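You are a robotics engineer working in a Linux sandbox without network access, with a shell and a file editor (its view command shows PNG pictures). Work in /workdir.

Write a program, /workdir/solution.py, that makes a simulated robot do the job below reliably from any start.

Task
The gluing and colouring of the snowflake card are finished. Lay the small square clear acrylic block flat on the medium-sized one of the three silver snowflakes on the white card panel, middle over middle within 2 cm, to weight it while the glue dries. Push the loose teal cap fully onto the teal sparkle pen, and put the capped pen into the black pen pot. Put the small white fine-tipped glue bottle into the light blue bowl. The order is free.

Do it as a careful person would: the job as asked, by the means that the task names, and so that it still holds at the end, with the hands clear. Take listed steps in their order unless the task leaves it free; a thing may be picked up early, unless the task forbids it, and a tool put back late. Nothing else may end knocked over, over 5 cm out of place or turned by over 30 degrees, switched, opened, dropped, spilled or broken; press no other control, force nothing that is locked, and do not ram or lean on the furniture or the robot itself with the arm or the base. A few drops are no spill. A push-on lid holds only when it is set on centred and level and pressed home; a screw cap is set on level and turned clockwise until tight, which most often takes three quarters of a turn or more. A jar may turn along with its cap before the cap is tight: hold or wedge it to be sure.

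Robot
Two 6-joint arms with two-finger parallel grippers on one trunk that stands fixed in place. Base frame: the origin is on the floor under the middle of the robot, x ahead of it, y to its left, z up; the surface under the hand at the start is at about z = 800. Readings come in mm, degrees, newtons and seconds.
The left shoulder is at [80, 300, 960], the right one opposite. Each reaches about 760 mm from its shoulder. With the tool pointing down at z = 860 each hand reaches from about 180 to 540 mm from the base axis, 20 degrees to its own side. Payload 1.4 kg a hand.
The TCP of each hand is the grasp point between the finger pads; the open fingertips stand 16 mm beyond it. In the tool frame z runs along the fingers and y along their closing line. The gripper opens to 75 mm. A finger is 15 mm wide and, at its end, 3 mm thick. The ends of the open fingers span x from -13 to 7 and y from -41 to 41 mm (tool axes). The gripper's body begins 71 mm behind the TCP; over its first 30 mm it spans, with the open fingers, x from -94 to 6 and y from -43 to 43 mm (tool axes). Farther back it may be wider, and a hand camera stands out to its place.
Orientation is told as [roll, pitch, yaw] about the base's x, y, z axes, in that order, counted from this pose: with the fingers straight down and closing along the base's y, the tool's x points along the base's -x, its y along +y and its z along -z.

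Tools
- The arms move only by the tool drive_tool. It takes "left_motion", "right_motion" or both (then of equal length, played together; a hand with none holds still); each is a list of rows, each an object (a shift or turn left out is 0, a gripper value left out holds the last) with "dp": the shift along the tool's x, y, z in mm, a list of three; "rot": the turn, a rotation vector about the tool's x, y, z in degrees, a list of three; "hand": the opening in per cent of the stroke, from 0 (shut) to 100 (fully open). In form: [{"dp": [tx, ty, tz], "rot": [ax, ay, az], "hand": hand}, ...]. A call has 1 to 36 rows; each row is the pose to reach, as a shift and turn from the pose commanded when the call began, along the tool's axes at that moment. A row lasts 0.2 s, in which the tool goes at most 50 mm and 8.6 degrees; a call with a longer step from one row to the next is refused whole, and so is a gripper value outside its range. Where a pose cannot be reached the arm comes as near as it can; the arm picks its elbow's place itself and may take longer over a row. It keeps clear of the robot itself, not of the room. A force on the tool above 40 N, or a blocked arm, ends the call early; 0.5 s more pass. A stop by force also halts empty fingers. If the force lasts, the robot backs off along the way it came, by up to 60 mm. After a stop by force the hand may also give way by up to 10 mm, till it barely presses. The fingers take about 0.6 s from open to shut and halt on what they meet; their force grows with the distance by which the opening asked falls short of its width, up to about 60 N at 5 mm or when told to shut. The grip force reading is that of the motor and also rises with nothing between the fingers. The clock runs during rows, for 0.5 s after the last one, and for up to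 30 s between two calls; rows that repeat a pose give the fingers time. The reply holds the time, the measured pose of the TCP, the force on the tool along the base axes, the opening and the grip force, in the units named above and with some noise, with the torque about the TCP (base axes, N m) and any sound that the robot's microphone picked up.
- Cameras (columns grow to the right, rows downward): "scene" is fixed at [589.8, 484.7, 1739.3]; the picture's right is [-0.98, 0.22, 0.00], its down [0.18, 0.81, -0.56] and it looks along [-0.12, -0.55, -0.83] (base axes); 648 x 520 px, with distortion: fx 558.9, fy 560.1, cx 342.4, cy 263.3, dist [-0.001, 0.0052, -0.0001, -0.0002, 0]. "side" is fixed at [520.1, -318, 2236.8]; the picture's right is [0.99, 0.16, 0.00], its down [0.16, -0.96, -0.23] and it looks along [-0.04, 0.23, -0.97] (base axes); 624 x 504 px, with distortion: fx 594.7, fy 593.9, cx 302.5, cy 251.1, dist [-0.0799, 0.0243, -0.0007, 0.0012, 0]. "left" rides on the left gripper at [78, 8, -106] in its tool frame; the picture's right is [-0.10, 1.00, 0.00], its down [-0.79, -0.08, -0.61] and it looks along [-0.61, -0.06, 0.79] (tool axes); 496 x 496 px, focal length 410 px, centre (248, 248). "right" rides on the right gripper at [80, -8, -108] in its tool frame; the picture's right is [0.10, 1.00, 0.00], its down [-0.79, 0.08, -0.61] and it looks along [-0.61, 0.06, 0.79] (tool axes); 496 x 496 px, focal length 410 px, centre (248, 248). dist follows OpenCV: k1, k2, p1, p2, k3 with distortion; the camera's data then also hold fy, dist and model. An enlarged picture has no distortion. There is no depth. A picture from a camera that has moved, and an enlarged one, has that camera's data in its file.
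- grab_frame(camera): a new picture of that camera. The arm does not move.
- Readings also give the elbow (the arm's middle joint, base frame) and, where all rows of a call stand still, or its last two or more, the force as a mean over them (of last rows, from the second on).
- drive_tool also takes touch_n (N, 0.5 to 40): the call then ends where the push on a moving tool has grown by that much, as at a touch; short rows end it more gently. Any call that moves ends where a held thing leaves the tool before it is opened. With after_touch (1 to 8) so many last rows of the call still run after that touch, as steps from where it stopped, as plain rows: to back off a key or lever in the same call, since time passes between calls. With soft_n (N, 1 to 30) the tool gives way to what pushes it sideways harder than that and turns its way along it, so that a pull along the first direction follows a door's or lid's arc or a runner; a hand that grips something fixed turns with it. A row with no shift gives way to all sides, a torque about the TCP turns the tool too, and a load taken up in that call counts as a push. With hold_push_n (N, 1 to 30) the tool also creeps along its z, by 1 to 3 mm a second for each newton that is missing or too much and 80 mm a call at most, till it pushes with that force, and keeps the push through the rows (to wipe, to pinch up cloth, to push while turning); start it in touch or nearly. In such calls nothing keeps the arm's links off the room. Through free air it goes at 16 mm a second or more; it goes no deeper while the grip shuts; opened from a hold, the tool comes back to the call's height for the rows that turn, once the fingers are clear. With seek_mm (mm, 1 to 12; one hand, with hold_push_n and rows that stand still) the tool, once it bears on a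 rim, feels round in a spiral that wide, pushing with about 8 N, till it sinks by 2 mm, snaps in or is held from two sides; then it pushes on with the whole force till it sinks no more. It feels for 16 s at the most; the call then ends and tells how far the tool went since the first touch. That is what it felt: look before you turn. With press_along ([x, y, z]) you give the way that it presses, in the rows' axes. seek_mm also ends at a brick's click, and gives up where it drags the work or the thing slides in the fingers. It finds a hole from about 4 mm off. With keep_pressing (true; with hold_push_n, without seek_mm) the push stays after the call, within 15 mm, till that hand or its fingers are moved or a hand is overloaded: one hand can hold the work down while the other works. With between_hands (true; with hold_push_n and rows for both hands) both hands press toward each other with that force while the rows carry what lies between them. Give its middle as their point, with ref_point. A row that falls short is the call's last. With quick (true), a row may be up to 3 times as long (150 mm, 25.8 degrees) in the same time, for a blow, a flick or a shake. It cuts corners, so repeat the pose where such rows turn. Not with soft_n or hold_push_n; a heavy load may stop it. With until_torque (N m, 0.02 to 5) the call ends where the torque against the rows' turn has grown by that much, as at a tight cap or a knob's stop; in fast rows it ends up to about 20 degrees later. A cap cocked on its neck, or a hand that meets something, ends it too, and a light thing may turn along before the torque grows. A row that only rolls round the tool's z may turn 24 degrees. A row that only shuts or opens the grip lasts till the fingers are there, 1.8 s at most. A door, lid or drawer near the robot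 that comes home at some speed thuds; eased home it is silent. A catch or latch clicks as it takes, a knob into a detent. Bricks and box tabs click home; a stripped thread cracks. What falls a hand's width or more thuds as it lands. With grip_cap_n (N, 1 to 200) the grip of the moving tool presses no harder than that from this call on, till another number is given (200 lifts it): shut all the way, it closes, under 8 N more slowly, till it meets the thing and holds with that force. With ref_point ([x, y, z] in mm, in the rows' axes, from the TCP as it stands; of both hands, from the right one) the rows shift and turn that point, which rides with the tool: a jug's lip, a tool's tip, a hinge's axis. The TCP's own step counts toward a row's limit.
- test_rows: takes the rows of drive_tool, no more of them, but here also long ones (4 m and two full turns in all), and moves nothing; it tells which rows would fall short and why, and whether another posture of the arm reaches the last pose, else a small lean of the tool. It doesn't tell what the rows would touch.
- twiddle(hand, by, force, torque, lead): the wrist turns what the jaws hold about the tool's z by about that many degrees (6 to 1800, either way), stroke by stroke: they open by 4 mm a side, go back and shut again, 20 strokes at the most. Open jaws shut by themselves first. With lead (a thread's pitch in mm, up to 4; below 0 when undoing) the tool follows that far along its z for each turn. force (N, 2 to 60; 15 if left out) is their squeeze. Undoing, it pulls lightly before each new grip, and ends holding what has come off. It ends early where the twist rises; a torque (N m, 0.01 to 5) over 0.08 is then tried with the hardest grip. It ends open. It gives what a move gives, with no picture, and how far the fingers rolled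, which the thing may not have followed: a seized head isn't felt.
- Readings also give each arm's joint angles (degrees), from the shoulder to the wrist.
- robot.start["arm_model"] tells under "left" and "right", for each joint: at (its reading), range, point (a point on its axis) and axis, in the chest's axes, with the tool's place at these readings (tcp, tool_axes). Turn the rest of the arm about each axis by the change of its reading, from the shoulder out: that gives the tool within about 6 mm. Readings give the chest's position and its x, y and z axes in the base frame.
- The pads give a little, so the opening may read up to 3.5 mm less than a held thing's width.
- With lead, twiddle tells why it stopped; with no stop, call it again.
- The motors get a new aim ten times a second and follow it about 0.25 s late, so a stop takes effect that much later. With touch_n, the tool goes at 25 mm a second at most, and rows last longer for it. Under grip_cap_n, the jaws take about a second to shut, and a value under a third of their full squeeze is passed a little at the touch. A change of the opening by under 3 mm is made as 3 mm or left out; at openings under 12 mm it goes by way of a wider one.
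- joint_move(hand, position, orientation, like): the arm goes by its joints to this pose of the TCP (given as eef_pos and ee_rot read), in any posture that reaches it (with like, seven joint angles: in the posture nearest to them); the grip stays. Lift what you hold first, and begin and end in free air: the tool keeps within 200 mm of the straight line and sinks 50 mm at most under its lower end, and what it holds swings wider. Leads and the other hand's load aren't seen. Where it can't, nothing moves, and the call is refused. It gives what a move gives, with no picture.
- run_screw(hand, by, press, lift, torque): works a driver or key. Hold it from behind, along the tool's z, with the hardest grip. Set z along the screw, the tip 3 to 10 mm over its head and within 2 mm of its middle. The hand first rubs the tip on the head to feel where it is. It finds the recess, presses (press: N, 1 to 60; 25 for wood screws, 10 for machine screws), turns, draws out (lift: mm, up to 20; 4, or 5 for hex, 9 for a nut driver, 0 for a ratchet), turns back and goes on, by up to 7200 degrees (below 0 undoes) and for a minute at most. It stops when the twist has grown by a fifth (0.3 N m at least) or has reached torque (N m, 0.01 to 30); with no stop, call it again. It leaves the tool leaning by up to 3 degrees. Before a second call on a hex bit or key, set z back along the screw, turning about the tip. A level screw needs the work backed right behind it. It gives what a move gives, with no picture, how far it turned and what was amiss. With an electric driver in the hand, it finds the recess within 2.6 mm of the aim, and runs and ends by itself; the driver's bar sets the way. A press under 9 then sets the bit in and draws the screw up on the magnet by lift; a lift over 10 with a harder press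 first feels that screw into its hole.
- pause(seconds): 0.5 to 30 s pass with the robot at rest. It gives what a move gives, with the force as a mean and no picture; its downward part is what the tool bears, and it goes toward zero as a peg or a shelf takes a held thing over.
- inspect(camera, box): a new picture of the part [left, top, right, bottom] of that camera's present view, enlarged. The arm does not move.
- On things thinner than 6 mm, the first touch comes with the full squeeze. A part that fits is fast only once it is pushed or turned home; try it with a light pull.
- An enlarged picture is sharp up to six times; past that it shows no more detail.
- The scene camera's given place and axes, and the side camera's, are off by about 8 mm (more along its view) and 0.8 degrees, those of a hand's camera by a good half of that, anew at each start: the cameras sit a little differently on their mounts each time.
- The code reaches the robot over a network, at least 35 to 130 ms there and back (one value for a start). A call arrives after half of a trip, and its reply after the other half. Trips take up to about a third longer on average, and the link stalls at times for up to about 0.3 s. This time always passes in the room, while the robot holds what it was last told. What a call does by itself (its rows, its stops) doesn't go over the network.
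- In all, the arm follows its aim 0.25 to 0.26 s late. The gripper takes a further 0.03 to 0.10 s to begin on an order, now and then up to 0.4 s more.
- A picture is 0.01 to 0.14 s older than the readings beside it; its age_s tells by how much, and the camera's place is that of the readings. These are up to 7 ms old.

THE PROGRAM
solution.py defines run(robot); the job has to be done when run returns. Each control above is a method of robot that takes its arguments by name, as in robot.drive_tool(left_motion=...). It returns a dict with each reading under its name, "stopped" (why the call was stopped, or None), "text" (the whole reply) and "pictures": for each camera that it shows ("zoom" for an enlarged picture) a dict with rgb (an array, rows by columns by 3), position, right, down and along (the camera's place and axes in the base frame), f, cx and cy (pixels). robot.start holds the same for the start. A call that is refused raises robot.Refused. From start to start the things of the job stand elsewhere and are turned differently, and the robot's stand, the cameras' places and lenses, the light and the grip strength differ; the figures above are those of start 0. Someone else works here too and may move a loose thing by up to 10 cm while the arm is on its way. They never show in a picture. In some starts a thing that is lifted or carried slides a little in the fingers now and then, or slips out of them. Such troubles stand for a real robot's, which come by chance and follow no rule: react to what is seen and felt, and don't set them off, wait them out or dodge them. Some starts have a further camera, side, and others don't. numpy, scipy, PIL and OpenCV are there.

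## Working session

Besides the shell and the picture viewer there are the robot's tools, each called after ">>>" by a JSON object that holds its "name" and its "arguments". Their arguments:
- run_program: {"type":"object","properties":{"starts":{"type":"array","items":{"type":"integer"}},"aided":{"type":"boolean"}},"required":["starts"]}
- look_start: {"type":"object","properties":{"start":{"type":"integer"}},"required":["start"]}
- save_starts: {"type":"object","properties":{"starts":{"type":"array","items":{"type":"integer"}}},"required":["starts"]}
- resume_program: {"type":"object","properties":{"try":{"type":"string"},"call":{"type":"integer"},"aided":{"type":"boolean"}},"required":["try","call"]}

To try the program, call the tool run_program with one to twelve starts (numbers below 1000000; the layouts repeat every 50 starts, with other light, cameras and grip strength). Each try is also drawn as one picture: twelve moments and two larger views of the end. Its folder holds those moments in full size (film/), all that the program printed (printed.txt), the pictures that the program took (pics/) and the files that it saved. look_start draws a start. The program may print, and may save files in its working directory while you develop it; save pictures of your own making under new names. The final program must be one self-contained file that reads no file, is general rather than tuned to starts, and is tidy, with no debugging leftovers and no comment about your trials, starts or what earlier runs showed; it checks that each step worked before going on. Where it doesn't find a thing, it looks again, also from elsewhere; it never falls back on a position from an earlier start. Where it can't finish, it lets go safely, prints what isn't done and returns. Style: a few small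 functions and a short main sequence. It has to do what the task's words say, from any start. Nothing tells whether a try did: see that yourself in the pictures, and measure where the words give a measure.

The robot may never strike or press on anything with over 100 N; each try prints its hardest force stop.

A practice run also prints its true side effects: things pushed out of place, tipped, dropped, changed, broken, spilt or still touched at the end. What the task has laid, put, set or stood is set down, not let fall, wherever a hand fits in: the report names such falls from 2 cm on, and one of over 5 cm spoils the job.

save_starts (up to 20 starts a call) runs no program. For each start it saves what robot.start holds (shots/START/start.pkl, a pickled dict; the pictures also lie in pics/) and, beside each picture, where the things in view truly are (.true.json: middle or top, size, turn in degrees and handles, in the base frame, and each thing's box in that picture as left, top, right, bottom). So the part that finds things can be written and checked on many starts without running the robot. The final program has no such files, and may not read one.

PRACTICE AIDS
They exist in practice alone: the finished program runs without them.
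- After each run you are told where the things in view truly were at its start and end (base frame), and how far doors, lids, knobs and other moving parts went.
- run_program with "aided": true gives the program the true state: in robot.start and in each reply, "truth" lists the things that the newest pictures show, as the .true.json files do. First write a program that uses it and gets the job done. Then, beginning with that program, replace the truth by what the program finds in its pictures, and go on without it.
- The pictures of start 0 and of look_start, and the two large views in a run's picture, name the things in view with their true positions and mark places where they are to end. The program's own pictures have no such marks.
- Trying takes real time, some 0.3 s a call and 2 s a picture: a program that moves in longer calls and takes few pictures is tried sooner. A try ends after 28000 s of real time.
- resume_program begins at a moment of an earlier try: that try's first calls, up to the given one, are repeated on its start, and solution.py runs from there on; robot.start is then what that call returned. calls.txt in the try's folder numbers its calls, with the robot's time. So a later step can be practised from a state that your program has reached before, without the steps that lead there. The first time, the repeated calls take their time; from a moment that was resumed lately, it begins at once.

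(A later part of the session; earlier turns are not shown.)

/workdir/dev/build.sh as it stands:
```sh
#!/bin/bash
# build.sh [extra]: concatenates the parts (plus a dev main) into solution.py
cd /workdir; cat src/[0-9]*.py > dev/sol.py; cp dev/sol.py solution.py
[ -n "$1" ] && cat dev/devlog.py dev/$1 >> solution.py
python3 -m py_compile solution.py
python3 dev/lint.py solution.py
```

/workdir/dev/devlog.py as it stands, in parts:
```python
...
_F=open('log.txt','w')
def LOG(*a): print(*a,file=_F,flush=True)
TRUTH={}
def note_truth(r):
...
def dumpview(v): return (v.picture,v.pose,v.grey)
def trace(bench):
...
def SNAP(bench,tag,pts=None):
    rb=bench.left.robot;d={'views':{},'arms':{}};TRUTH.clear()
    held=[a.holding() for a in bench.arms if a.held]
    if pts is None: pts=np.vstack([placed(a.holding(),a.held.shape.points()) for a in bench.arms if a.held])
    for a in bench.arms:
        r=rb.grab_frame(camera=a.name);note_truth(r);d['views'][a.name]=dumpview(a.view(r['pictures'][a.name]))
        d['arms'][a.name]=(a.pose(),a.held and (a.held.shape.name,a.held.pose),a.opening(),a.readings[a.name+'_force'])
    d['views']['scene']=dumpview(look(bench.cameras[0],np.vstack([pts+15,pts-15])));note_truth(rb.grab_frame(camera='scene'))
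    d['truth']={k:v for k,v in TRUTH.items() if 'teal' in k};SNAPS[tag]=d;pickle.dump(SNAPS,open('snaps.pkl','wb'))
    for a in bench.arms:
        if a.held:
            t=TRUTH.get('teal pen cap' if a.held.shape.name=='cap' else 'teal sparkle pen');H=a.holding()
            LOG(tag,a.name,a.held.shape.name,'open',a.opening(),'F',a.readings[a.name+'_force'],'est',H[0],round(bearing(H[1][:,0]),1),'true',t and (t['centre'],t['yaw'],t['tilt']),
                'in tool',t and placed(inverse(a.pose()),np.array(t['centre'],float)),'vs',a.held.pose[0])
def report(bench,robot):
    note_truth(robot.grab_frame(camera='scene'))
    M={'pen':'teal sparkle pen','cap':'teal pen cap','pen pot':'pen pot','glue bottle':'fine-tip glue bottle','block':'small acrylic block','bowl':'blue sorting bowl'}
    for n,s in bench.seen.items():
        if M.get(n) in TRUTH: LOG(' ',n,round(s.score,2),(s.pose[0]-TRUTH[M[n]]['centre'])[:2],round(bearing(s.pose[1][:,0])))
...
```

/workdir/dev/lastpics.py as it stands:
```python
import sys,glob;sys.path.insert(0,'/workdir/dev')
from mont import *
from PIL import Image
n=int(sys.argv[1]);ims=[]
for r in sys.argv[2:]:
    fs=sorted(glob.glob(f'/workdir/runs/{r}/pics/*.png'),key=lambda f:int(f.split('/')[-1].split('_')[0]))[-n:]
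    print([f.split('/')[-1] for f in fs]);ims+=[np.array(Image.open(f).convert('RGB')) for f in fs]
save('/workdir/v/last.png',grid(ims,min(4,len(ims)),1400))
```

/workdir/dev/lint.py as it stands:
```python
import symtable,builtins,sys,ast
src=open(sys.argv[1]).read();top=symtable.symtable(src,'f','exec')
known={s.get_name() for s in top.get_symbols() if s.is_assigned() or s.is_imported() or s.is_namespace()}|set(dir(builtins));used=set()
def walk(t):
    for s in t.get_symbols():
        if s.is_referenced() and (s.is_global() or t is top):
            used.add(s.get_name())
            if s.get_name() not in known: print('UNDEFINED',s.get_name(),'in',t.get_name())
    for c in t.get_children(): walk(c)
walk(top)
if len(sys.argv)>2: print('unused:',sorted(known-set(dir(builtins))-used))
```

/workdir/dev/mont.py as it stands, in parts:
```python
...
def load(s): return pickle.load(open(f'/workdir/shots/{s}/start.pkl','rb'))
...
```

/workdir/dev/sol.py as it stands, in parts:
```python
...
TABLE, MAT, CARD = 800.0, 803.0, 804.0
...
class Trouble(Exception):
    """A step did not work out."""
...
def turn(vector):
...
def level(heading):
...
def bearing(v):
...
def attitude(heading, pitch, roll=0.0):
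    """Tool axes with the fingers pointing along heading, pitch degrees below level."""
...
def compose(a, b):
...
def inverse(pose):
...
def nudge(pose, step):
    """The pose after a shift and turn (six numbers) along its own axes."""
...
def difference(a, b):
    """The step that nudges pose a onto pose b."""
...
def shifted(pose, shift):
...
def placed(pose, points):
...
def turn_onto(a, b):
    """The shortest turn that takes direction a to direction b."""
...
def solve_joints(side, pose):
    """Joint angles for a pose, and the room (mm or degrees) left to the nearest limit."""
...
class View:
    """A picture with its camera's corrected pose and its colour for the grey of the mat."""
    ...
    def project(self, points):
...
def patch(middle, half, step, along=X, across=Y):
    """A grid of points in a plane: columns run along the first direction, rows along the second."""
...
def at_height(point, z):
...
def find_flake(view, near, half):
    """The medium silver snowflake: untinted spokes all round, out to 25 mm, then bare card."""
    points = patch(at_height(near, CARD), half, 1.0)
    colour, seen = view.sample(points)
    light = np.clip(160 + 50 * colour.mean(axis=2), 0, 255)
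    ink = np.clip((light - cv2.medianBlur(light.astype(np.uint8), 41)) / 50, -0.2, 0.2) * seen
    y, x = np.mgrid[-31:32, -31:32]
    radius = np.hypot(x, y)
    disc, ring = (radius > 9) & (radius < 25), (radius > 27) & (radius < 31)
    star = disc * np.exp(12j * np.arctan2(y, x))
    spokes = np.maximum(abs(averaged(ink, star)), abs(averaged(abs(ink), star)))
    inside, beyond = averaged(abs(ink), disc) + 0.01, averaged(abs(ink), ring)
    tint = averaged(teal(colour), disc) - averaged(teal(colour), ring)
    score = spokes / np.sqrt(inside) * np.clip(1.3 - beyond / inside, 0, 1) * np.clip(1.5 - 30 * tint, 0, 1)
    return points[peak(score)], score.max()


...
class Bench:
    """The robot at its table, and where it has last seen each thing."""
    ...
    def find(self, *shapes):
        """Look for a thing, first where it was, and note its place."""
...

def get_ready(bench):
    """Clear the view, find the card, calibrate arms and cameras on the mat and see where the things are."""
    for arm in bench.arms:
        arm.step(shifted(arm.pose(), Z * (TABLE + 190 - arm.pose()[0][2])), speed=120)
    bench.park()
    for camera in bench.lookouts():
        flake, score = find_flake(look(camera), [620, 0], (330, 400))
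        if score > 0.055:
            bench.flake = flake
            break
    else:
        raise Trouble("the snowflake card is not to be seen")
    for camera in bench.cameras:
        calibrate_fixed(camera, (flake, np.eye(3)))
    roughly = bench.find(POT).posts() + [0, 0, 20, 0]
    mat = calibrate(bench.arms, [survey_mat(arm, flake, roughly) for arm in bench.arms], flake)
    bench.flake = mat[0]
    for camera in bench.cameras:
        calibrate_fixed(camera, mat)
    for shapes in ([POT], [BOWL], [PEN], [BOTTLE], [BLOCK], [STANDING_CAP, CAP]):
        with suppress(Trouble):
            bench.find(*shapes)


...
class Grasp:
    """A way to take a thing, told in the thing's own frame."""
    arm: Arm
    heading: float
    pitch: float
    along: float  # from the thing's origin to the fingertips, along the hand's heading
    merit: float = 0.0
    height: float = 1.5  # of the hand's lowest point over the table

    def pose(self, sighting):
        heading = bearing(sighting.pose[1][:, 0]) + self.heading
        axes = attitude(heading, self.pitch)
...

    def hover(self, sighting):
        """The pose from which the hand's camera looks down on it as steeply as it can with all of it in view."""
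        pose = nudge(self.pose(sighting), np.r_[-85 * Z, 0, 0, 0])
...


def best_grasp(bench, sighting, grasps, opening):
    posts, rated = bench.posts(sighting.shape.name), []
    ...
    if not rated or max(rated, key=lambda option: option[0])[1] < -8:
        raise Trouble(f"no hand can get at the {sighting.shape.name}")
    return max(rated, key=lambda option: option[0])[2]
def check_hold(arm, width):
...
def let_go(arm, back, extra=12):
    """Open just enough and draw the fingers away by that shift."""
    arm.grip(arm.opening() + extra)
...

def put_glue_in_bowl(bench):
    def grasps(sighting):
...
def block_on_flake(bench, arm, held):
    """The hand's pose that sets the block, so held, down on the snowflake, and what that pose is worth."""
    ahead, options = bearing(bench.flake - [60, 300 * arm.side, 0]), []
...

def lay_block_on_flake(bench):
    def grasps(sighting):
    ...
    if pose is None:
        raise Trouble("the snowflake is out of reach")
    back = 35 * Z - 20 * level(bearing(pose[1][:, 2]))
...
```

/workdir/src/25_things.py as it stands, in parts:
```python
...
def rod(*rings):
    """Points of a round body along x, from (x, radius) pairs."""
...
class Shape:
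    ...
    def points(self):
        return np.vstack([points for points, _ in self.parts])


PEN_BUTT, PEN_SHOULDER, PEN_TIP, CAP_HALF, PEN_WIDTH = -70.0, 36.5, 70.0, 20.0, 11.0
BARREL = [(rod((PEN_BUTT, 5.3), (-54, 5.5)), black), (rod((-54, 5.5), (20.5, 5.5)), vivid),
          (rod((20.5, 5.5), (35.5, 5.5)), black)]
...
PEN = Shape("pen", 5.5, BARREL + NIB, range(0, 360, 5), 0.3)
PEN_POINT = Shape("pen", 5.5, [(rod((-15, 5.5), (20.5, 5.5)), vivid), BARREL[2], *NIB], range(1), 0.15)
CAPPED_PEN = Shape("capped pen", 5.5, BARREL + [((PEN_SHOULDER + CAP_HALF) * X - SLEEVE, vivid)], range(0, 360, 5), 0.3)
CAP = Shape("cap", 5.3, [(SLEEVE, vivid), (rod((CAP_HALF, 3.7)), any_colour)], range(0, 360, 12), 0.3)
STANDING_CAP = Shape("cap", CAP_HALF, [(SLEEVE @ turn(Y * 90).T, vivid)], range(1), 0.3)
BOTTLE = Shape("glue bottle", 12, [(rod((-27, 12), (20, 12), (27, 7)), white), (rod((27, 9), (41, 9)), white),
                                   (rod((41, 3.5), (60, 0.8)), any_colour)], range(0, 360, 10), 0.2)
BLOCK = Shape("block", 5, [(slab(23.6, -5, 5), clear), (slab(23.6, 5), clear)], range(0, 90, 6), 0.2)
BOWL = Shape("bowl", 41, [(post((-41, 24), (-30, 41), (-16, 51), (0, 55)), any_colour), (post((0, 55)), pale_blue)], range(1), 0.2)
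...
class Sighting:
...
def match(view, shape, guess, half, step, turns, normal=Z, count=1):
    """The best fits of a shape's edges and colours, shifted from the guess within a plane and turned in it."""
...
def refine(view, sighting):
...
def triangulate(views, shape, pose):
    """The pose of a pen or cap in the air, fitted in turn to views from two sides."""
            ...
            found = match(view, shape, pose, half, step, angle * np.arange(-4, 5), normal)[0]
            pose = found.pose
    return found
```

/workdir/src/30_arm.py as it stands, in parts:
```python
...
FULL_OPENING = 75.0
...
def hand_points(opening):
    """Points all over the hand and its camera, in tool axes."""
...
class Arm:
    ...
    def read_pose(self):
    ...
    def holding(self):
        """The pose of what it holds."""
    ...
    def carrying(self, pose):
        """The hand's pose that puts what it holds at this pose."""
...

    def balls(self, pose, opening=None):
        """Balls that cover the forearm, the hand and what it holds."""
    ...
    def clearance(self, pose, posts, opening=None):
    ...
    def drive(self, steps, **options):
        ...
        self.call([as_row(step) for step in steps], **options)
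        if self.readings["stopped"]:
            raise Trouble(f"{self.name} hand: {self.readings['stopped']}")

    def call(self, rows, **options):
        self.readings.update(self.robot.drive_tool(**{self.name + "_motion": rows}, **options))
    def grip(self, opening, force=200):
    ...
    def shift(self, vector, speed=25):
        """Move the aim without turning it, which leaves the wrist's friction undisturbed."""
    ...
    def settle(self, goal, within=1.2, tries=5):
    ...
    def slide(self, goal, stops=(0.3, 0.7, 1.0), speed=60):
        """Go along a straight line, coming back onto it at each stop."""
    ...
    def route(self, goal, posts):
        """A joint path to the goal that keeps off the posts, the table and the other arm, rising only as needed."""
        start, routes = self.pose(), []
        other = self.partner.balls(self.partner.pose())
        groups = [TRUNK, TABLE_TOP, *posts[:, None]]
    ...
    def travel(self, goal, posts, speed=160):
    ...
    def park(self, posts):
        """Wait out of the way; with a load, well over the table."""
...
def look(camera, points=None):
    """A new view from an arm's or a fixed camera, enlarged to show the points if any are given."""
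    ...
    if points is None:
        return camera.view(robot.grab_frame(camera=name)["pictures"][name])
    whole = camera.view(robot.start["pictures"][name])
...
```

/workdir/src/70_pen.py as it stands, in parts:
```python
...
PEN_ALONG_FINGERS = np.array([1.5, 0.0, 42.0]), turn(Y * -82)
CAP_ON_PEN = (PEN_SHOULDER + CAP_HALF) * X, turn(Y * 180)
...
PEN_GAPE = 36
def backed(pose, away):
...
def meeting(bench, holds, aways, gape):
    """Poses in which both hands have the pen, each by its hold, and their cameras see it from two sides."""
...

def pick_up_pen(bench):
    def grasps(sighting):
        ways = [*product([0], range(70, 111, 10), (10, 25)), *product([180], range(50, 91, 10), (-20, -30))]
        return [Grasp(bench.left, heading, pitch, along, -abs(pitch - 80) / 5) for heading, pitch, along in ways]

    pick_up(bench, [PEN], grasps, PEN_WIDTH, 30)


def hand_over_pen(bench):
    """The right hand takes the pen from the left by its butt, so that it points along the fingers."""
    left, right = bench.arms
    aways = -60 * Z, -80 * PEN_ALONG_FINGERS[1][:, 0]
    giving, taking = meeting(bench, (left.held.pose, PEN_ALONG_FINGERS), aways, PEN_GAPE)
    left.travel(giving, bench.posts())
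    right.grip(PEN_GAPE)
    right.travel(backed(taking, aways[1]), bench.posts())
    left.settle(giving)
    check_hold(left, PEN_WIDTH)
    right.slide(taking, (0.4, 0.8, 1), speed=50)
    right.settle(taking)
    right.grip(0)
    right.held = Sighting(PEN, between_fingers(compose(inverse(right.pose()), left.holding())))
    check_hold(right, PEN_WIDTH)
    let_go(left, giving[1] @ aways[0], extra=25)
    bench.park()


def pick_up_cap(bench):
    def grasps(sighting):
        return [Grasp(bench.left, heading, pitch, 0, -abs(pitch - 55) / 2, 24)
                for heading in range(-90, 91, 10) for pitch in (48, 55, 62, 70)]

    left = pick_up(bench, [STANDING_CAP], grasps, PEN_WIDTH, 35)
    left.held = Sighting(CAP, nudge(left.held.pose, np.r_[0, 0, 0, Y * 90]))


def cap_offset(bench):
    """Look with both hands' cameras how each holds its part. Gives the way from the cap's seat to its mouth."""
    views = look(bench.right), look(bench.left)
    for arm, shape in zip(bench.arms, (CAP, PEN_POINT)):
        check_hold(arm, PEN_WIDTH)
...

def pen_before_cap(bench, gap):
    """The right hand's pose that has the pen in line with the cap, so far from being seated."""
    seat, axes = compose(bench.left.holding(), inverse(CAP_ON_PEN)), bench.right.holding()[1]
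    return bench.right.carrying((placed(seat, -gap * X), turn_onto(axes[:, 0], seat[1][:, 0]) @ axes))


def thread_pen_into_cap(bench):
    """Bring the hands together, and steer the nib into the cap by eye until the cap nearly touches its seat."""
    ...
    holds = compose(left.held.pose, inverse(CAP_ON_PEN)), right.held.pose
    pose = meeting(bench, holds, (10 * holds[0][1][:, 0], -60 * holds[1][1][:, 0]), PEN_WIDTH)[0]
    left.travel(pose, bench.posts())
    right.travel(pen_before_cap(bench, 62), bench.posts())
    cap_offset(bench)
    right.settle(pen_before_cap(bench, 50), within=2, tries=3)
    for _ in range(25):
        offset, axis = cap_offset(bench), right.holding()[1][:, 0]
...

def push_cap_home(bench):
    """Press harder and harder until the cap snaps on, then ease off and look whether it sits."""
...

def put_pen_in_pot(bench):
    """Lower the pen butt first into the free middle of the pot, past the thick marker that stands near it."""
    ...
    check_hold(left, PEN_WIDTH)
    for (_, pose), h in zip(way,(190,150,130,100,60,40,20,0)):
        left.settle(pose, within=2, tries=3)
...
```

View /workdir/v/last.png

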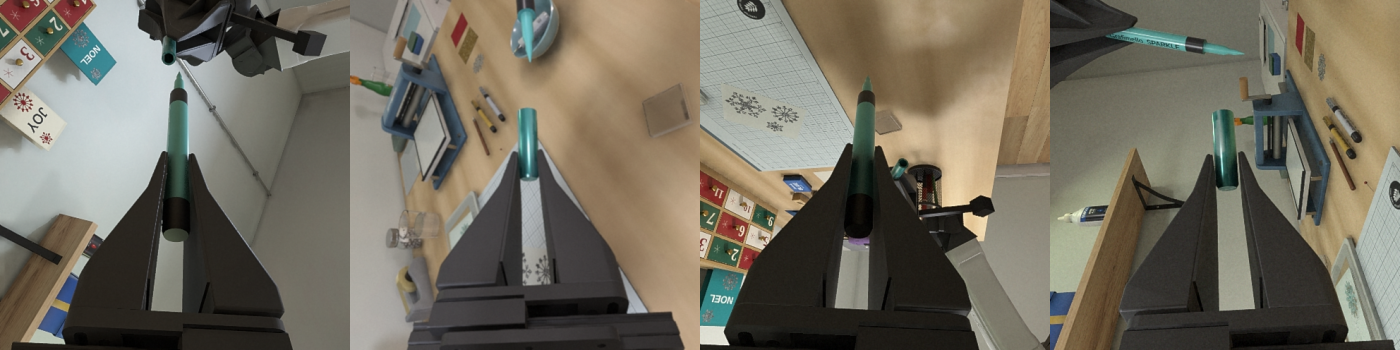

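```bash
cd /workdir && python3 - <<'EOF'
def sub(p,a,b,n=1):
    s=open(p).read();assert a in s,(p,a);open(p,'w').write(s.replace(a,b) if n==0 else s.replace(a,b,n))
sub('src/25_things.py','rod((-15, 5.5), (20.5, 5.5)), vivid), BARREL[2]','rod((-5, 5.5), (20.5, 5.5)), vivid), BARREL[2]')
sub('src/25_things.py','''        return np.vstack([points for points, _ in self.parts])
''','''        return np.vstack([points for points, _ in self.parts])

    def width(self):
        return np.ptp(self.points()[:, 1])
''')
sub('src/25_things.py','''            pose = found.pose
    return found
''','''            pose = found.pose
    return found


''')
sub('src/30_arm.py','''    def balls(self, pose, opening=None):''','''    def check_hold(self):
        if self.held and self.opening() < self.held.shape.width() - 5:
            name, self.held = self.held.shape.name, None
            raise Trouble(f"the {self.name} hand has lost the {name}")

    def balls(self, pose, opening=None):''')
sub('src/30_arm.py','''        if self.readings["stopped"]:
            raise Trouble(f"{self.name} hand: {self.readings['stopped']}")
''','''        if self.readings["stopped"]:
            raise Trouble(f"{self.name} hand: {self.readings['stopped']}")
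        self.check_hold()
''')
sub('src/30_arm.py','''        start, routes = self.pose(), []
''','''        if self.room(goal) < 0:
            raise Trouble(f"the {self.name} hand does not reach so far")
        start, routes = self.pose(), []
''')
EOF
cat > src/60_handling.py <<'EOF'
# ---------------------------------------------------------------- picking up and setting down

@dataclass
class Grasp:
    """A way to take a thing, told in the thing's own frame."""
    arm: Arm
    heading: float
    pitch: float
    along: float  # from the thing's origin to the fingertips, along the hand's heading
    merit: float = 0.0
    height: float = 1.5  # of the hand's lowest point over the table

    def pose(self, sighting):
        heading = bearing(sighting.pose[1][:, 0]) + self.heading
        axes = attitude(heading, self.pitch)
        point = sighting.pose[0] + self.along * level(heading) - 10 * axes[:, 2]
        return at_height(point, TABLE + self.height - (hand_points(0) @ axes[2]).min()), axes

    def hover(self, sighting):
        """The pose from which the hand's camera looks down on it as steeply as it can with all of it in view."""
        pose = nudge(self.pose(sighting), np.r_[-85 * Z, 0, 0, 0])
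        points = placed(inverse(pose), placed(sighting.pose, sighting.shape.points())) - self.arm.mount[0]
        return nudge(pose, np.r_[X * (points[:, 0] + 0.22 * points[:, 2]).max(), 0, 0, 0])


def best_grasp(bench, sighting, grasps, opening):
    posts, rated = bench.posts(sighting.shape.name), []
    for grasp in grasps:
        arm, pose, hover = grasp.arm, grasp.pose(sighting), grasp.hover(sighting)
        room = min(arm.room(p) for p in (pose, hover, shifted(pose, 40 * Z)))
        if room > 3:
            gap = min(arm.clearance(pose, posts, opening), arm.clearance(shifted(pose, 40 * Z), posts, opening),
                      arm.clearance(hover, posts, FULL_OPENING))
            rated.append((grasp.merit + min(room, 12) + min(gap, 30) + 3 * min(gap, 8), gap, grasp))
    if not rated or max(rated, key=lambda option: option[0])[1] < -8:
        raise Trouble(f"no hand can get at the {sighting.shape.name}")
    return max(rated, key=lambda option: option[0])[2]


def confirm(bench, arm, before):
    """Look at a thing again from close by. It is Trouble if it is not where it was seen."""
    view, shape = look(arm), before.shape
    now = refine(view, match(view, shape, before.pose, 24, 1.5, range(-15, 16, 5) if len(shape.turns) > 1 else [0])[0])
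    if now.score < shape.enough or np.linalg.norm(now.pose[0] - before.pose[0]) > 14:
        raise Trouble(f"the {shape.name} is no longer where it was seen")
    bench.seen[shape.name] = now
    return now


def take_hold(arm, thing, force):
    """Shut the fingers on a thing and note how it lies between them: centred, and square to them."""
    arm.grip(0, force)
    if not -5 < arm.opening() - thing.shape.width() < 4:
        raise Trouble(f"the {arm.name} hand misses the {thing.shape.name}")
    place, axes = compose(inverse(arm.pose()), thing.pose)
    nearest = axes[:, np.argmax(abs(axes[1, :2]))]
    arm.held = Sighting(thing.shape, (place * [1, 0, 1], turn_onto(nearest, Y * np.sign(nearest[1])) @ axes))


def pick_up(bench, sighting, grasps, force):
    """Look at a thing again from close by, grip it in the best of these ways and lift it. Gives the arm."""
    opening = min(sighting.shape.width() + 24, FULL_OPENING)
    grasp = best_grasp(bench, sighting, grasps, opening)
    arm = grasp.arm
    arm.partner.park(bench.posts())
    arm.grip(FULL_OPENING)
    arm.travel(grasp.hover(sighting), bench.posts())
    sighting = confirm(bench, arm, sighting)
    pose = grasp.pose(sighting)
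    arm.grip(opening)
    arm.slide(shifted(pose, 35 * Z), (0.5, 1))
    arm.slide(pose, (0.4, 0.8, 1), speed=40)
    arm.settle(pose, within=1.5, tries=2)
    take_hold(arm, sighting, force)
    del bench.seen[sighting.shape.name]
    arm.slide(shifted(pose, 40 * Z), (0.4, 1), speed=50)
    return arm


def let_go(arm, back, extra=12):
    """Open just enough and draw the fingers away by that shift."""
    arm.grip(arm.opening() + extra)
    arm.held = None
    arm.slide(shifted(arm.pose(), back), (0.3, 1))


def holder(bench, shape):
    return next((arm for arm in bench.arms if arm.held and arm.held.shape is shape), None)


# ---------------------------------------------------------------- the glue and the block

def pick_up_glue(bench):
    grasps = [Grasp(arm, heading, pitch, 0, 20 * (arm is bench.right) - abs(pitch - 65) / 4 - heading / 30, 3)
              for arm, heading, pitch in product(bench.arms, (0, 180), range(45, 91, 5))]
    return pick_up(bench, bench.find(BOTTLE), grasps, 12)


def put_glue_in_bowl(bench):
    bowl = bench.find(BOWL)
    arm = holder(bench, BOTTLE) or pick_up_glue(bench)
    options = [arm.carrying((at_height(bowl.pose[0], TABLE + 25) - 9 * level(heading), turn(Z * heading) @ turn(Y * -10)))
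               for heading in range(0, 360, 10)]
    posts = bench.posts(BOWL.name)
    pose = max(options, key=lambda p: min(arm.room(p), arm.room(shifted(p, 55 * Z)), arm.clearance(p, posts), 40))
    arm.travel(shifted(pose, 55 * Z), bench.posts())
    pose = shifted(pose, confirm(bench, arm, bowl).pose[0] - bowl.pose[0])
    arm.slide(pose, (0.5, 0.85, 1), speed=40)
    laid = arm.holding()
    let_go(arm, 60 * Z)
    LOG('CHECK bottle own', match(look(arm), BOTTLE, laid, 20, 1.5, range(-20, 21, 5))[0].score)
    bench.park()
    LOG('CHECK bottle scene', match(look(bench.cameras[0], patch(laid[0], 80, 80)), BOTTLE, laid, 20, 1.5, range(-20, 21, 5))[0].score)


def block_on_flake(bench, arm, held):
    """The hand's pose that sets the block, so held, down on the snowflake, and what that pose is worth."""
    ahead, options = bearing(bench.flake - [60, 300 * arm.side, 0]), []
    points = np.vstack([hand_points(48), placed(held, BLOCK.points())])
    pitch = np.degrees(np.arcsin(held[1][2, 2] * -1))
    for short, tilt, swing in product(range(0, 16, 3), range(0, 9, 2), (0, -15, 15, -30, 30)):
        if pitch - tilt < 35.5:
            continue
        axes = attitude(ahead + swing, pitch - tilt)
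        pose = at_height(bench.flake - short * level(ahead) - axes @ held[0], CARD + 1 - (points @ axes[2]).min()), axes
        room = arm.room(pose)
        if room > 2:
            gap = arm.clearance(pose, bench.posts(BLOCK.name), FULL_OPENING)
            options.append((min(gap, 25) + min(room, 10) / 2 - 2 * short - tilt - abs(swing) / 10, pose))
            if gap > 25 and room > 10:
                break
    return max(options, key=lambda option: option[0], default=(-999, None))


def pick_up_block(bench):
    block, grasps = bench.find(BLOCK), []
    for arm, pitch, along in product(bench.arms, (42, 46, 52, 60), (-15, -8, 0)):
        held = compose(inverse(Grasp(arm, 0, pitch, along).pose(block)), block.pose)
        merit = block_on_flake(bench, arm, held)[0] + along / 3 + pitch / 5
        grasps += [Grasp(arm, heading, pitch, along, merit) for heading in range(0, 360, 90) if merit > -500]
    return pick_up(bench, block, grasps, 30)


def lay_block_on_flake(bench):
    arm = holder(bench, BLOCK) or pick_up_block(bench)
    pose = block_on_flake(bench, arm, arm.held.pose)[1]
    if pose is None:
        raise Trouble("the snowflake is out of reach")
    back = 35 * Z - 20 * level(bearing(pose[1][:, 2]))
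    arm.travel(shifted(pose, back), bench.posts())
    arm.slide(shifted(pose, 8 * Z), (0.6, 1), speed=40)
    arm.slide(pose, (0.6, 1), speed=30)
    laid = at_height(arm.holding()[0], CARD + BLOCK.height), turn(Z * bearing(arm.holding()[1][:, 0]))
    let_go(arm, back, extra=16)
    BLOCKLOG(bench, look(arm), laid)
    bench.park()
    BLOCKLOG(bench, look(bench.cameras[0], patch(laid[0], 80, 80)), laid)


EOF
python3 - <<'EOF'
def sub(p,a,b,n=1):
    s=open(p).read();assert a in s,(p,a);open(p,'w').write(s.replace(a,b) if n==0 else s.replace(a,b,n))
p='/workdir/src/70_pen.py'
s=open(p).read()
i,j=s.index('def pick_up_pen'),s.index('def pen_before_cap')
s=s[:i]+'''def pick_up_pen(bench):
    ways = [*product([0], range(70, 111, 10), (10, 25)), *product([180], range(50, 91, 10), (-20, -30))]
    grasps = [Grasp(bench.left, heading, pitch, along, -abs(pitch - 80) / 5) for heading, pitch, along in ways]
    pick_up(bench, bench.find(PEN), grasps, 30)


def see_hold(arm, views, shape):
    """Correct how a hand holds the pen or its cap from views of it."""
    found = triangulate(views, shape, arm.holding())
    LOG(f'   hold {arm.name} {shape.name} {found.score:.2f}', difference(arm.holding(), found.pose))
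    if found.score < 0.1:
        raise Trouble(f"the {shape.name} is not seen in the {arm.name} hand")
    arm.held.pose = compose(inverse(arm.pose()), found.pose)


def hand_over_pen(bench):
    """The right hand takes the pen from the left by its butt, so that it points along the fingers."""
    left, right = bench.arms
    aways = -60 * Z, -80 * PEN_ALONG_FINGERS[1][:, 0]
    giving, taking = meeting(bench, (left.held.pose, PEN_ALONG_FINGERS), aways, PEN_GAPE)
    left.travel(giving, bench.posts())
    right.grip(PEN_GAPE)
    right.travel(backed(taking, aways[1]), bench.posts())
    see_hold(left, (look(left), look(right)), left.held.shape)
    taking = in_line(compose(taking, PEN_ALONG_FINGERS), left.holding(), PEN_ALONG_FINGERS)
    right.slide(taking, (0.4, 0.8, 1), speed=50)
    right.settle(taking)
    take_hold(right, Sighting(left.held.shape, left.holding()), 200)
    let_go(left, giving[1] @ aways[0], extra=25)
    bench.park()


def in_line(present, wanted, held):
    """The hand's pose that takes a round thing, so held, from its present pose onto the wanted one's axis."""
    return compose((wanted[0], turn_onto(present[1][:, 0], wanted[1][:, 0]) @ present[1]), inverse(held))


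def pick_up_cap(bench):
    grasps = [Grasp(bench.left, heading, pitch, 0, -abs(pitch - 55) / 2, 24)
              for heading in range(-90, 91, 10) for pitch in (48, 55, 62, 70)]
    left = pick_up(bench, bench.find(STANDING_CAP), grasps, 35)
    left.held = Sighting(CAP, nudge(left.held.pose, np.r_[0, 0, 0, Y * 90]))


def cap_offset(bench):
    """Look with both hands' cameras how each holds its part. Gives the way from the cap's seat to its mouth."""
    views = look(bench.right), look(bench.left)
    for arm, shape in zip(bench.arms, (CAP, PEN_POINT)):
        see_hold(arm, views, shape)
    return placed(bench.left.holding(), CAP_HALF * X) - placed(bench.right.holding(), PEN_SHOULDER * X)


'''+s[j:]
open(p,'w').write(s)
sub(p,'''    seat, axes = compose(bench.left.holding(), inverse(CAP_ON_PEN)), bench.right.holding()[1]
    return bench.right.carrying((placed(seat, -gap * X), turn_onto(axes[:, 0], seat[1][:, 0]) @ axes))
''','''    seat = compose(bench.left.holding(), inverse(CAP_ON_PEN))
    return in_line(bench.right.holding(), backed(seat, -gap * X), bench.right.held.pose)
''')
sub(p,'''    pose = meeting(bench, holds, (10 * holds[0][1][:, 0], -60 * holds[1][1][:, 0]), PEN_WIDTH)[0]
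    left.travel(pose, bench.posts())
    right.travel(pen_before_cap(bench, 62), bench.posts())
    cap_offset(bench)
    right.settle(pen_before_cap(bench, 50), within=2, tries=3)
''','''    aways = 10 * holds[0][1][:, 0], -65 * holds[1][1][:, 0]
    poses = meeting(bench, holds, aways, PEN_WIDTH)
    left.travel(poses[0], bench.posts())
    right.travel(backed(poses[1], aways[1]), bench.posts())
    right.settle(pen_before_cap(bench, 52), within=3, tries=2)
    cap_offset(bench)
    right.settle(pen_before_cap(bench, 48), within=2, tries=3)
''')
sub(p,'''    check_hold(left, PEN_WIDTH)
    for (_, pose)''','''    for (_, pose)''')
open(p,'a').write('''

def cap_and_pot_pen(bench):
    if not holder(bench, CAPPED_PEN):
        if not bench.right.held:
            if not bench.left.held:
                pick_up_pen(bench)
            hand_over_pen(bench)
        if not bench.left.held:
            pick_up_cap(bench)
        thread_pen_into_cap(bench)
        push_cap_home(bench)
    put_pen_in_pot(bench)


''')
EOF
cat > src/80_main.py <<'EOF'
# ---------------------------------------------------------------- the whole job

def recover(bench):
    """After a mishap: note what has slipped out, free empty fingers and go back to the waiting places."""
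    bench.left.readings.update(bench.left.robot.pause(seconds=1))
    for arm in bench.arms:
        with suppress(Trouble):
            arm.check_hold()
    for arm in bench.arms:
        with suppress(Trouble):
            if not arm.held:
                arm.grip(arm.opening() + 16)
            if arm.pose()[0][2] < TABLE + 60:
                arm.slide(shifted(arm.pose(), 50 * Z))
    with suppress(Trouble):
        bench.park()


def persist(bench, job, tries=4):
    for _ in range(tries):
        try:
            job(bench)
            return True
        except (Trouble, bench.left.robot.Refused) as trouble:
            print(f"Trying again: {trouble}.")
            recover(bench)
    return False


EOF
cat > dev/m_g.py <<'EOF'
NAMES={'pen':'teal sparkle pen','capped pen':'teal sparkle pen','cap':'teal pen cap','pen pot':'pen pot','glue bottle':'fine-tip glue bottle','block':'small acrylic block','bowl':'blue sorting bowl'}
WATCH={}
KEEP=[]
def watch(bench,r,tag):
    held={NAMES[a.held.shape.name]:a for a in bench.arms if a.held}
    if any(a.held and a.held.shape is CAPPED_PEN for a in bench.arms): held['teal pen cap']=None
    for t in r.get('truth') or []:
        n=t['name'];c=np.array(t['centre'],float)
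        if n in held:
            a=held[n];WATCH.pop(n,None)
            if a:
                d=a.pose()[1].T@(c-a.holding()[0])
                if np.linalg.norm(d)>5.5: LOG(f"   ~held {n} off in tool by",d,tag)
        elif n not in ('pen','pencil','glue nozzle'):
            if n in WATCH and np.linalg.norm(WATCH[n][0]-c)>3.5: LOG(f"   ~MOVED {n}",WATCH[n][0],'->',c,f"yaw {t['yaw']} tilt {t['tilt']} between {WATCH[n][1]:.0f}s and {r['time']:.0f}s")
            WATCH[n]=c,r['time']
def BLOCKLOG(bench,view,laid):
    f=refine(view,match(view,BLOCK,laid,20,1.5,range(-15,16,5))[0]);KEEP.append(('block',dumpview(view),laid));pickle.dump(KEEP,open('keep.pkl','wb'))
    LOG('CHECK block',round(f.score,2),'seen',f.pose[0]-bench.flake,'planned',laid[0]-bench.flake,'true',np.subtract(TRUTH['small acrylic block']['centre'],TRUTH['medium silver snowflake']['centre']))
class Spy:
    def __init__(s,r): s._r=r;s.bench=None
    def __getattr__(s,n):
        f=getattr(s._r,n)
        if n not in ('grab_frame','inspect'): return f
        def g(**k):
            r=f(**k);note_truth(r)
            if s.bench: watch(s.bench,r,k['camera'])
            return r
        return g
def spy_on(robot):
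    G=globals();spy=Spy(robot);note_truth(robot.start)
    bench=spy.bench=Bench(spy);trace(bench);watch(bench,robot.start,'start')
    G['print']=lambda *a,**k: (__builtins__['print'] if isinstance(__builtins__,dict) else __builtins__.print)(*a,**k) if k.get('file') else LOG(f"{bench.left.readings['time']:.0f}s PRINT",*a)
    def wrap(n):
        f=G[n]
        def g(b,*a,**k):
            r=f(b,*a,**k);LOG(f"== {n} {bench.left.readings['time']:.0f}s",*[solve_joints(x.side,x.read_pose())[0].round() for x in bench.arms]);return r
        G[n]=g
    for n in ('get_ready','put_glue_in_bowl','hand_over_pen','thread_pen_into_cap','push_cap_home','put_pen_in_pot','lay_block_on_flake'): wrap(n)
    cf=G['confirm']
    def confirm(b,arm,before):
        r=cf(b,arm,before);LOG('  confirm',r.shape.name,round(r.score,2),r.pose[0]-before.pose[0]);return r
    G['confirm']=confirm
    return bench
def run(robot):
    bench=spy_on(robot)
    get_ready(bench);report(bench,robot)
    for job in (put_glue_in_bowl,cap_and_pot_pen,lay_block_on_flake):
        if not persist(bench,job,3): LOG('FAILED',job.__name__);break
EOF
dev/build.sh m_g.py
```

```text
UNDEFINED __builtins__ in lambda
```

>>> {"name": "run_program", "arguments": {"starts": [0,17], "aided": true}}

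```text
start 0: the program crashed; ended at 9 s after 6 calls; force stops 0; side effects: none; picture: runs/021_start0/film.png
truly, at the start (base frame, mm): small acrylic block middle [452.0, -39.0, 805.0], turned -28.0 degrees; medium silver snowflake middle [727.0, 3.0, 804.0], turned -88.0 degrees; teal sparkle pen middle [495.0, 99.0, 806.0], turned -90.0 degrees; pen pot middle [446.0, 280.0, 849.0], turned 5.0 degrees; fine-tip glue bottle middle [575.0, -120.0, 812.0], turned -90.0 degrees; blue sorting bowl middle [487.0, -332.0, 821.0], turned 37.0 degrees; pen middle [430.0, 304.0, 875.0], turned -59.0 degrees; marker pen middle [429.0, 281.0, 871.0], turned 112.0 degrees; pencil middle [433.0, 251.0, 889.0], turned 67.0 degrees; pencil middle [459.0, 309.0, 889.0], turned -114.0 degrees; pen middle [463.0, 257.0, 875.0], turned 125.0 degrees; pen middle [474.0, 282.0, 875.0], turned -173.0 degrees; silver sparkle pen middle [664.0, -368.0, 806.0], turned 95.0 degrees; glue nozzle middle [615.0, -120.0, 812.0], turned -90.0 degrees; silver pen cap middle [669.0, -424.0, 806.0], turned 95.0 degrees; teal pen cap middle [560.0, 130.0, 820.0], turned -90.0 degrees
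truly, at the end (base frame, mm): small acrylic block middle [452.0, -39.0, 805.0], turned -28.0 degrees; medium silver snowflake middle [727.0, 3.0, 804.0], turned -88.0 degrees; teal sparkle pen middle [495.0, 99.0, 806.0], turned -90.0 degrees; pen pot middle [446.0, 280.0, 849.0], turned 5.0 degrees; fine-tip glue bottle middle [575.0, -120.0, 812.0], turned -90.0 degrees; blue sorting bowl middle [487.0, -332.0, 821.0], turned 37.0 degrees; pen middle [430.0, 304.0, 875.0], turned -59.0 degrees; pencil middle [433.0, 251.0, 889.0], turned 67.0 degrees; pencil middle [459.0, 309.0, 889.0], turned -114.0 degrees; marker pen middle [429.0, 281.0, 871.0], turned 112.0 degrees; pen middle [463.0, 257.0, 875.0], turned 125.0 degrees; pen middle [474.0, 282.0, 875.0], turned -173.0 degrees; teal pen cap middle [560.0, 130.0, 820.0], turned -90.0 degrees
Traceback (most recent call last):
  File "solution.py", line 1407, in run
    get_ready(bench);report(bench,robot)
    ~~~~~~~~~^^^^^^^
  File "solution.py", line 1397, in g
    r=f(b,*a,**k);LOG(f"== {n} {bench.left.readings['time']:.0f}s",*[solve_joints(x.side,x.read_pose())[0].round() for x in bench.arms]);return r
  File "solution.py", line 872, in get_ready
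    flake, score = find_flake(look(camera), [620, 0], (330, 400))
                              ~~~~^^^^^^^^
  File "solution.py", line 701, in look
    return camera.view(robot.grab_frame(camera=name)["pictures"][name])
                       ~~~~~~~~~~~~~~~~^^^^^^^^^^^^^
  File "solution.py", line 1387, in g
    if s.bench: watch(s.bench,r,k['camera'])
                ~~~~~^^^^^^^^^^^^^^^^^^^^^^^
  File "solution.py", line 1376, in watch
    WATCH[n]=c,r['time']
               ~^^^^^^^^
KeyError: 'time'

start 17: the program crashed; ended at 9 s after 6 calls; force stops 0; side effects: none; picture: runs/021_start17/film.png
truly, at the start (base frame, mm): small acrylic block middle [503.0, 108.0, 805.0], turned -76.0 degrees; medium silver snowflake middle [677.0, 53.0, 804.0], turned -88.0 degrees; teal sparkle pen middle [445.0, 149.0, 806.0], turned -90.0 degrees; pen pot middle [459.0, 315.0, 849.0], turned -40.0 degrees; fine-tip glue bottle middle [525.0, -70.0, 812.0], turned -90.0 degrees; blue sorting bowl middle [367.0, -214.0, 821.0], turned 139.0 degrees; pencil middle [429.0, 304.0, 889.0], turned 22.0 degrees; marker pen middle [448.0, 327.0, 871.0], turned 67.0 degrees; pen middle [455.0, 287.0, 875.0], turned 80.0 degrees; pen middle [465.0, 343.0, 875.0], turned -104.0 degrees; pen middle [480.0, 296.0, 875.0], turned 142.0 degrees; pencil middle [489.0, 326.0, 889.0], turned -159.0 degrees; silver sparkle pen middle [614.0, -318.0, 806.0], turned 95.0 degrees; teal pen cap middle [510.0, 180.0, 820.0], turned -90.0 degrees; silver pen cap middle [619.0, -374.0, 806.0], turned 95.0 degrees; gold sparkle pen middle [651.0, -322.0, 806.0], turned 98.0 degrees
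truly, at the end (base frame, mm): small acrylic block middle [503.0, 108.0, 805.0], turned -76.0 degrees; medium silver snowflake middle [677.0, 53.0, 804.0], turned -88.0 degrees; teal sparkle pen middle [445.0, 149.0, 806.0], turned -90.0 degrees; pen pot middle [459.0, 315.0, 849.0], turned -40.0 degrees; fine-tip glue bottle middle [525.0, -70.0, 812.0], turned -90.0 degrees; blue sorting bowl middle [367.0, -214.0, 821.0], turned 139.0 degrees; pencil middle [429.0, 304.0, 889.0], turned 22.0 degrees; marker pen middle [448.0, 327.0, 871.0], turned 67.0 degrees; pen middle [455.0, 287.0, 875.0], turned 80.0 degrees; pen middle [465.0, 343.0, 875.0], turned -104.0 degrees; pencil middle [489.0, 326.0, 889.0], turned -159.0 degrees; pen middle [480.0, 296.0, 875.0], turned 142.0 degrees; teal pen cap middle [510.0, 180.0, 820.0], turned -90.0 degrees; large acrylic block middle [605.0, 325.0, 806.0], turned -82.0 degrees; white background card middle [620.0, 450.0, 800.0], turned -94.0 degrees; silver sparkle pen middle [614.0, -318.0, 806.0], turned 95.0 degrees
Traceback (most recent call last):
  File "solution.py", line 1407, in run
    get_ready(bench);report(bench,robot)
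    ~~~~~~~~~^^^^^^^
  File "solution.py", line 1397, in g
    r=f(b,*a,**k);LOG(f"== {n} {bench.left.readings['time']:.0f}s",*[solve_joints(x.side,x.read_pose())[0].round() for x in bench.arms]);return r
  File "solution.py", line 872, in get_ready
    flake, score = find_flake(look(camera), [620, 0], (330, 400))
                              ~~~~^^^^^^^^
  File "solution.py", line 701, in look
    return camera.view(robot.grab_frame(camera=name)["pictures"][name])
                       ~~~~~~~~~~~~~~~~^^^^^^^^^^^^^
  File "solution.py", line 1387, in g
    if s.bench: watch(s.bench,r,k['camera'])
                ~~~~~^^^^^^^^^^^^^^^^^^^^^^^
  File "solution.py", line 1376, in watch
    WATCH[n]=c,r['time']
               ~^^^^^^^^
KeyError: 'time'
```

```bash
cd /workdir && python3 - <<'EOF'
p='dev/m_g.py';s=open(p).read()
s=s.replace("r['time']","bench.left.readings['time']")
s=s.replace('''    G['print']=lambda *a,**k: (__builtins__['print'] if isinstance(__builtins__,dict) else __builtins__.print)(*a,**k) if k.get('file') else LOG(f"{bench.left.readings['time']:.0f}s PRINT",*a)
''','''    G['print']=lambda *a: LOG(f"{bench.left.readings['time']:.0f}s PRINT",*a)
''')
open(p,'w').write(s)
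p='dev/devlog.py';s=open(p).read()
s=s.replace("def LOG(*a): print(*a,file=_F,flush=True)","def LOG(*a): _F.write(' '.join(map(str,a))+'\\n');_F.flush()")
open(p,'w').write(s)
EOF
dev/build.sh m_g.py; wc -l solution.py dev/sol.py
```

```text
  1409 solution.py
  1282 dev/sol.py
  2691 total
```

>>> {"name": "run_program", "arguments": {"starts": [0], "aided": true}}

```text
start 0: the program ran to its end; ended at 159 s after 109 calls; force stops 0; side effects: glue bottle is still touched; picture: runs/022_start0/film.png
truly, at the start (base frame, mm): small acrylic block middle [452.0, -39.0, 805.0], turned -28.0 degrees; medium silver snowflake middle [727.0, 3.0, 804.0], turned -88.0 degrees; teal sparkle pen middle [495.0, 99.0, 806.0], turned -90.0 degrees; pen pot middle [446.0, 280.0, 849.0], turned 5.0 degrees; fine-tip glue bottle middle [575.0, -120.0, 812.0], turned -90.0 degrees; blue sorting bowl middle [487.0, -332.0, 821.0], turned 37.0 degrees; pen middle [430.0, 304.0, 875.0], turned -59.0 degrees; marker pen middle [429.0, 281.0, 871.0], turned 112.0 degrees; pencil middle [433.0, 251.0, 889.0], turned 67.0 degrees; pencil middle [459.0, 309.0, 889.0], turned -114.0 degrees; pen middle [463.0, 257.0, 875.0], turned 125.0 degrees; pen middle [474.0, 282.0, 875.0], turned -173.0 degrees; silver sparkle pen middle [664.0, -368.0, 806.0], turned 95.0 degrees; glue nozzle middle [615.0, -120.0, 812.0], turned -90.0 degrees; silver pen cap middle [669.0, -424.0, 806.0], turned 95.0 degrees; teal pen cap middle [560.0, 130.0, 820.0], turned -90.0 degrees
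truly, at the end (base frame, mm): small acrylic block middle [452.0, -39.0, 805.0], turned -28.0 degrees; medium silver snowflake middle [727.0, 3.0, 804.0], turned -88.0 degrees; teal sparkle pen middle [495.0, 99.0, 806.0], turned -90.0 degrees; pen pot middle [446.0, 280.0, 849.0], turned 5.0 degrees; fine-tip glue bottle middle [447.0, -219.0, 1124.0], turned -90.0 degrees; blue sorting bowl middle [487.0, -332.0, 821.0], turned 37.0 degrees; glue nozzle middle [486.0, -219.0, 1131.0], turned -90.0 degrees; pen middle [430.0, 304.0, 875.0], turned -59.0 degrees; pencil middle [433.0, 251.0, 889.0], turned 67.0 degrees; pencil middle [459.0, 309.0, 889.0], turned -114.0 degrees; marker pen middle [429.0, 281.0, 871.0], turned 112.0 degrees; pen middle [463.0, 257.0, 875.0], turned 125.0 degrees; pen middle [474.0, 282.0, 875.0], turned -173.0 degrees; silver sparkle pen middle [664.0, -368.0, 806.0], turned 95.0 degrees; teal pen cap middle [560.0, 130.0, 820.0], turned -90.0 degrees; gold sparkle pen middle [701.0, -372.0, 806.0], turned 98.0 degrees
```

```bash
cd /workdir && tail -n 16 runs/022_start0/log.txt; python3 dev/lastpics.py 4 022_start0
```

```text
  pen 0.69 [4.2 0. ] 90
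  glue bottle 0.6 [0.7 0. ] 0
  block 0.62 [ 5.6 -0.5] 61
  cap 0.55 [4.2 0. ] 0
98s inspect scene bowl@[ 491.7 -330.5  841. ]/0:0.77 -> bowl@[ 491.7 -330.5  841. ]/0:0.78 cpu0.1
98s inspect scene glue bottle@[ 575.7 -120.   812. ]/0:0.60 -> glue bottle@[ 575.7 -120.   812. ]/-0:0.61 cpu0.2
98s best_grasp glue bottle@[ 575.7 -120.   812. ]/-0:0.61 -> right h0 p65 a0 cpu0.0
  confirm glue bottle 0.36 [-3.5 -1.5  0. ]
  grip right 23.4 16.1 [ 567.5 -121.9  819. ] [-3.3, -1.0, 1.3]
129s pick_up glue bottle@[ 575.7 -120.   812. ]/-0:0.61 -> right cpu0.3
132s PRINT Trying again: the bowl is no longer where it was seen.
138s inspect scene bowl@[ 491.7 -330.5  841. ]/0:0.78 -> bowl@[ 491.7 -330.5  841. ]/0:0.78 cpu0.1
142s PRINT Trying again: the bowl is no longer where it was seen.
148s inspect scene bowl@[ 491.7 -330.5  841. ]/0:0.78 -> bowl@[ 491.7 -330.5  841. ]/0:0.78 cpu0.1
152s PRINT Trying again: the bowl is no longer where it was seen.
FAILED g
['110_zoom.png', '114_right.png', '119_zoom.png', '123_right.png']
```

View /workdir/v/last.png

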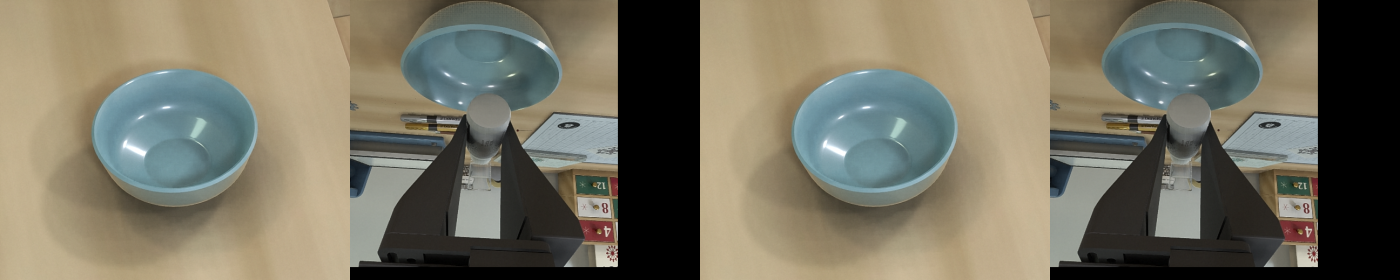

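```bash
cd /workdir && python3 - <<'EOF'
p='dev/m_g.py';s=open(p).read()
s=s.replace('''        r=cf(b,arm,before);LOG('  confirm',r.shape.name,round(r.score,2),r.pose[0]-before.pose[0]);return r
''','''        try: r=cf(b,arm,before)
        except Trouble:
            keep('confirm!',LAST[-1],before.shape.name,before.pose)
            if before.shape is BOWL: LOG('  bowl not confirmed');return before
            raise
        keep('confirm',LAST[-1],before.shape.name,before.pose)
        LOG('  confirm',r.shape.name,round(r.score,2),r.pose[0]-before.pose[0]);return r
    lk=G['look']
    def look(*a):
        v=lk(*a);LAST[:]=LAST[-2:]+[v];return v
    G['look']=look
''')
s=s.replace('KEEP=[]\n','''KEEP=[];LAST=[]
def keep(tag,views,*more):
    def slim(v):
        p=dict(v.picture);p['rgb']=cv2.imencode('.png',p['rgb'])[1];return (p,v.pose,v.grey)
    with open('keep.pkl','ab') as f: pickle.dump((tag,[slim(v) for v in (views if isinstance(views,(list,tuple)) else [views])],dict(TRUTH),*more),f)
''')
s=s.replace("KEEP.append(('block',dumpview(view),laid));pickle.dump(KEEP,open('keep.pkl','wb'))","keep('block',view,laid,bench.flake)")
s=s.replace("    for job in (put","""    pickle.dump(dict(errors=[a.errors for a in bench.arms],grey=[a.grey for a in bench.arms],cams=[(c.error,c.grey) for c in bench.cameras],flake=bench.flake),open('state.pkl','wb'))
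    for job in (put""")
s=s.replace("    return bench\n","""    tr=G['triangulate']
    def triangulate(views,shape,pose):
        r=tr(views,shape,pose)
        if r.score<0.3: keep('tri',views,shape.name,pose)
        return r
    G['triangulate']=triangulate
    return bench
""")
s=s.replace("LOG('FAILED',job.__name__)","LOG('FAILED')")
open(p,'w').write(s)
p='src/60_handling.py';s=open(p).read()
s=s.replace("    bench.park()\n    LOG('CHECK bottle scene'","    keep('bottle',LAST[-1],laid);bench.park()\n    LOG('CHECK bottle scene'")
s=s.replace("BOTTLE, laid, 20, 1.5, range(-20, 21, 5))[0].score)\n\n","BOTTLE, laid, 20, 1.5, range(-20, 21, 5))[0].score)\n    keep('bottle',LAST[-1],laid)\n\n")
open(p,'w').write(s)
EOF
cat > dev/kept.py <<'EOF'
import sys,glob,pickle;sys.path.insert(0,'/workdir/dev')
from sol import *
from mont import grid,save
np.set_printoptions(precision=1,suppress=True,linewidth=200)
def kept(pattern,*tags):
    for d in sorted(glob.glob(f'/workdir/runs/{pattern}/keep.pkl')):
        f=open(d,'rb')
        while True:
            try: tag,views,T,*more=pickle.load(f)
            except EOFError: break
            if tag in tags:
                vs=[View({**p,'rgb':cv2.imdecode(p['rgb'],1)},pose,g) for p,pose,g in views]
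                yield (d.split('/')[-2],tag,vs,T,*more)
def draw(v,shape,pose,col=(255,0,0)):
    im=v.picture['rgb'].copy()
    for pts,_ in shape.parts:
        px=v.project(placed(pose,pts));cv2.polylines(im,[cv2.convexHull(np.int32(px*8))],True,col,1,cv2.LINE_AA,3)
    return im
EOF
dev/build.sh m_g.py
```

```text
(no output)
```

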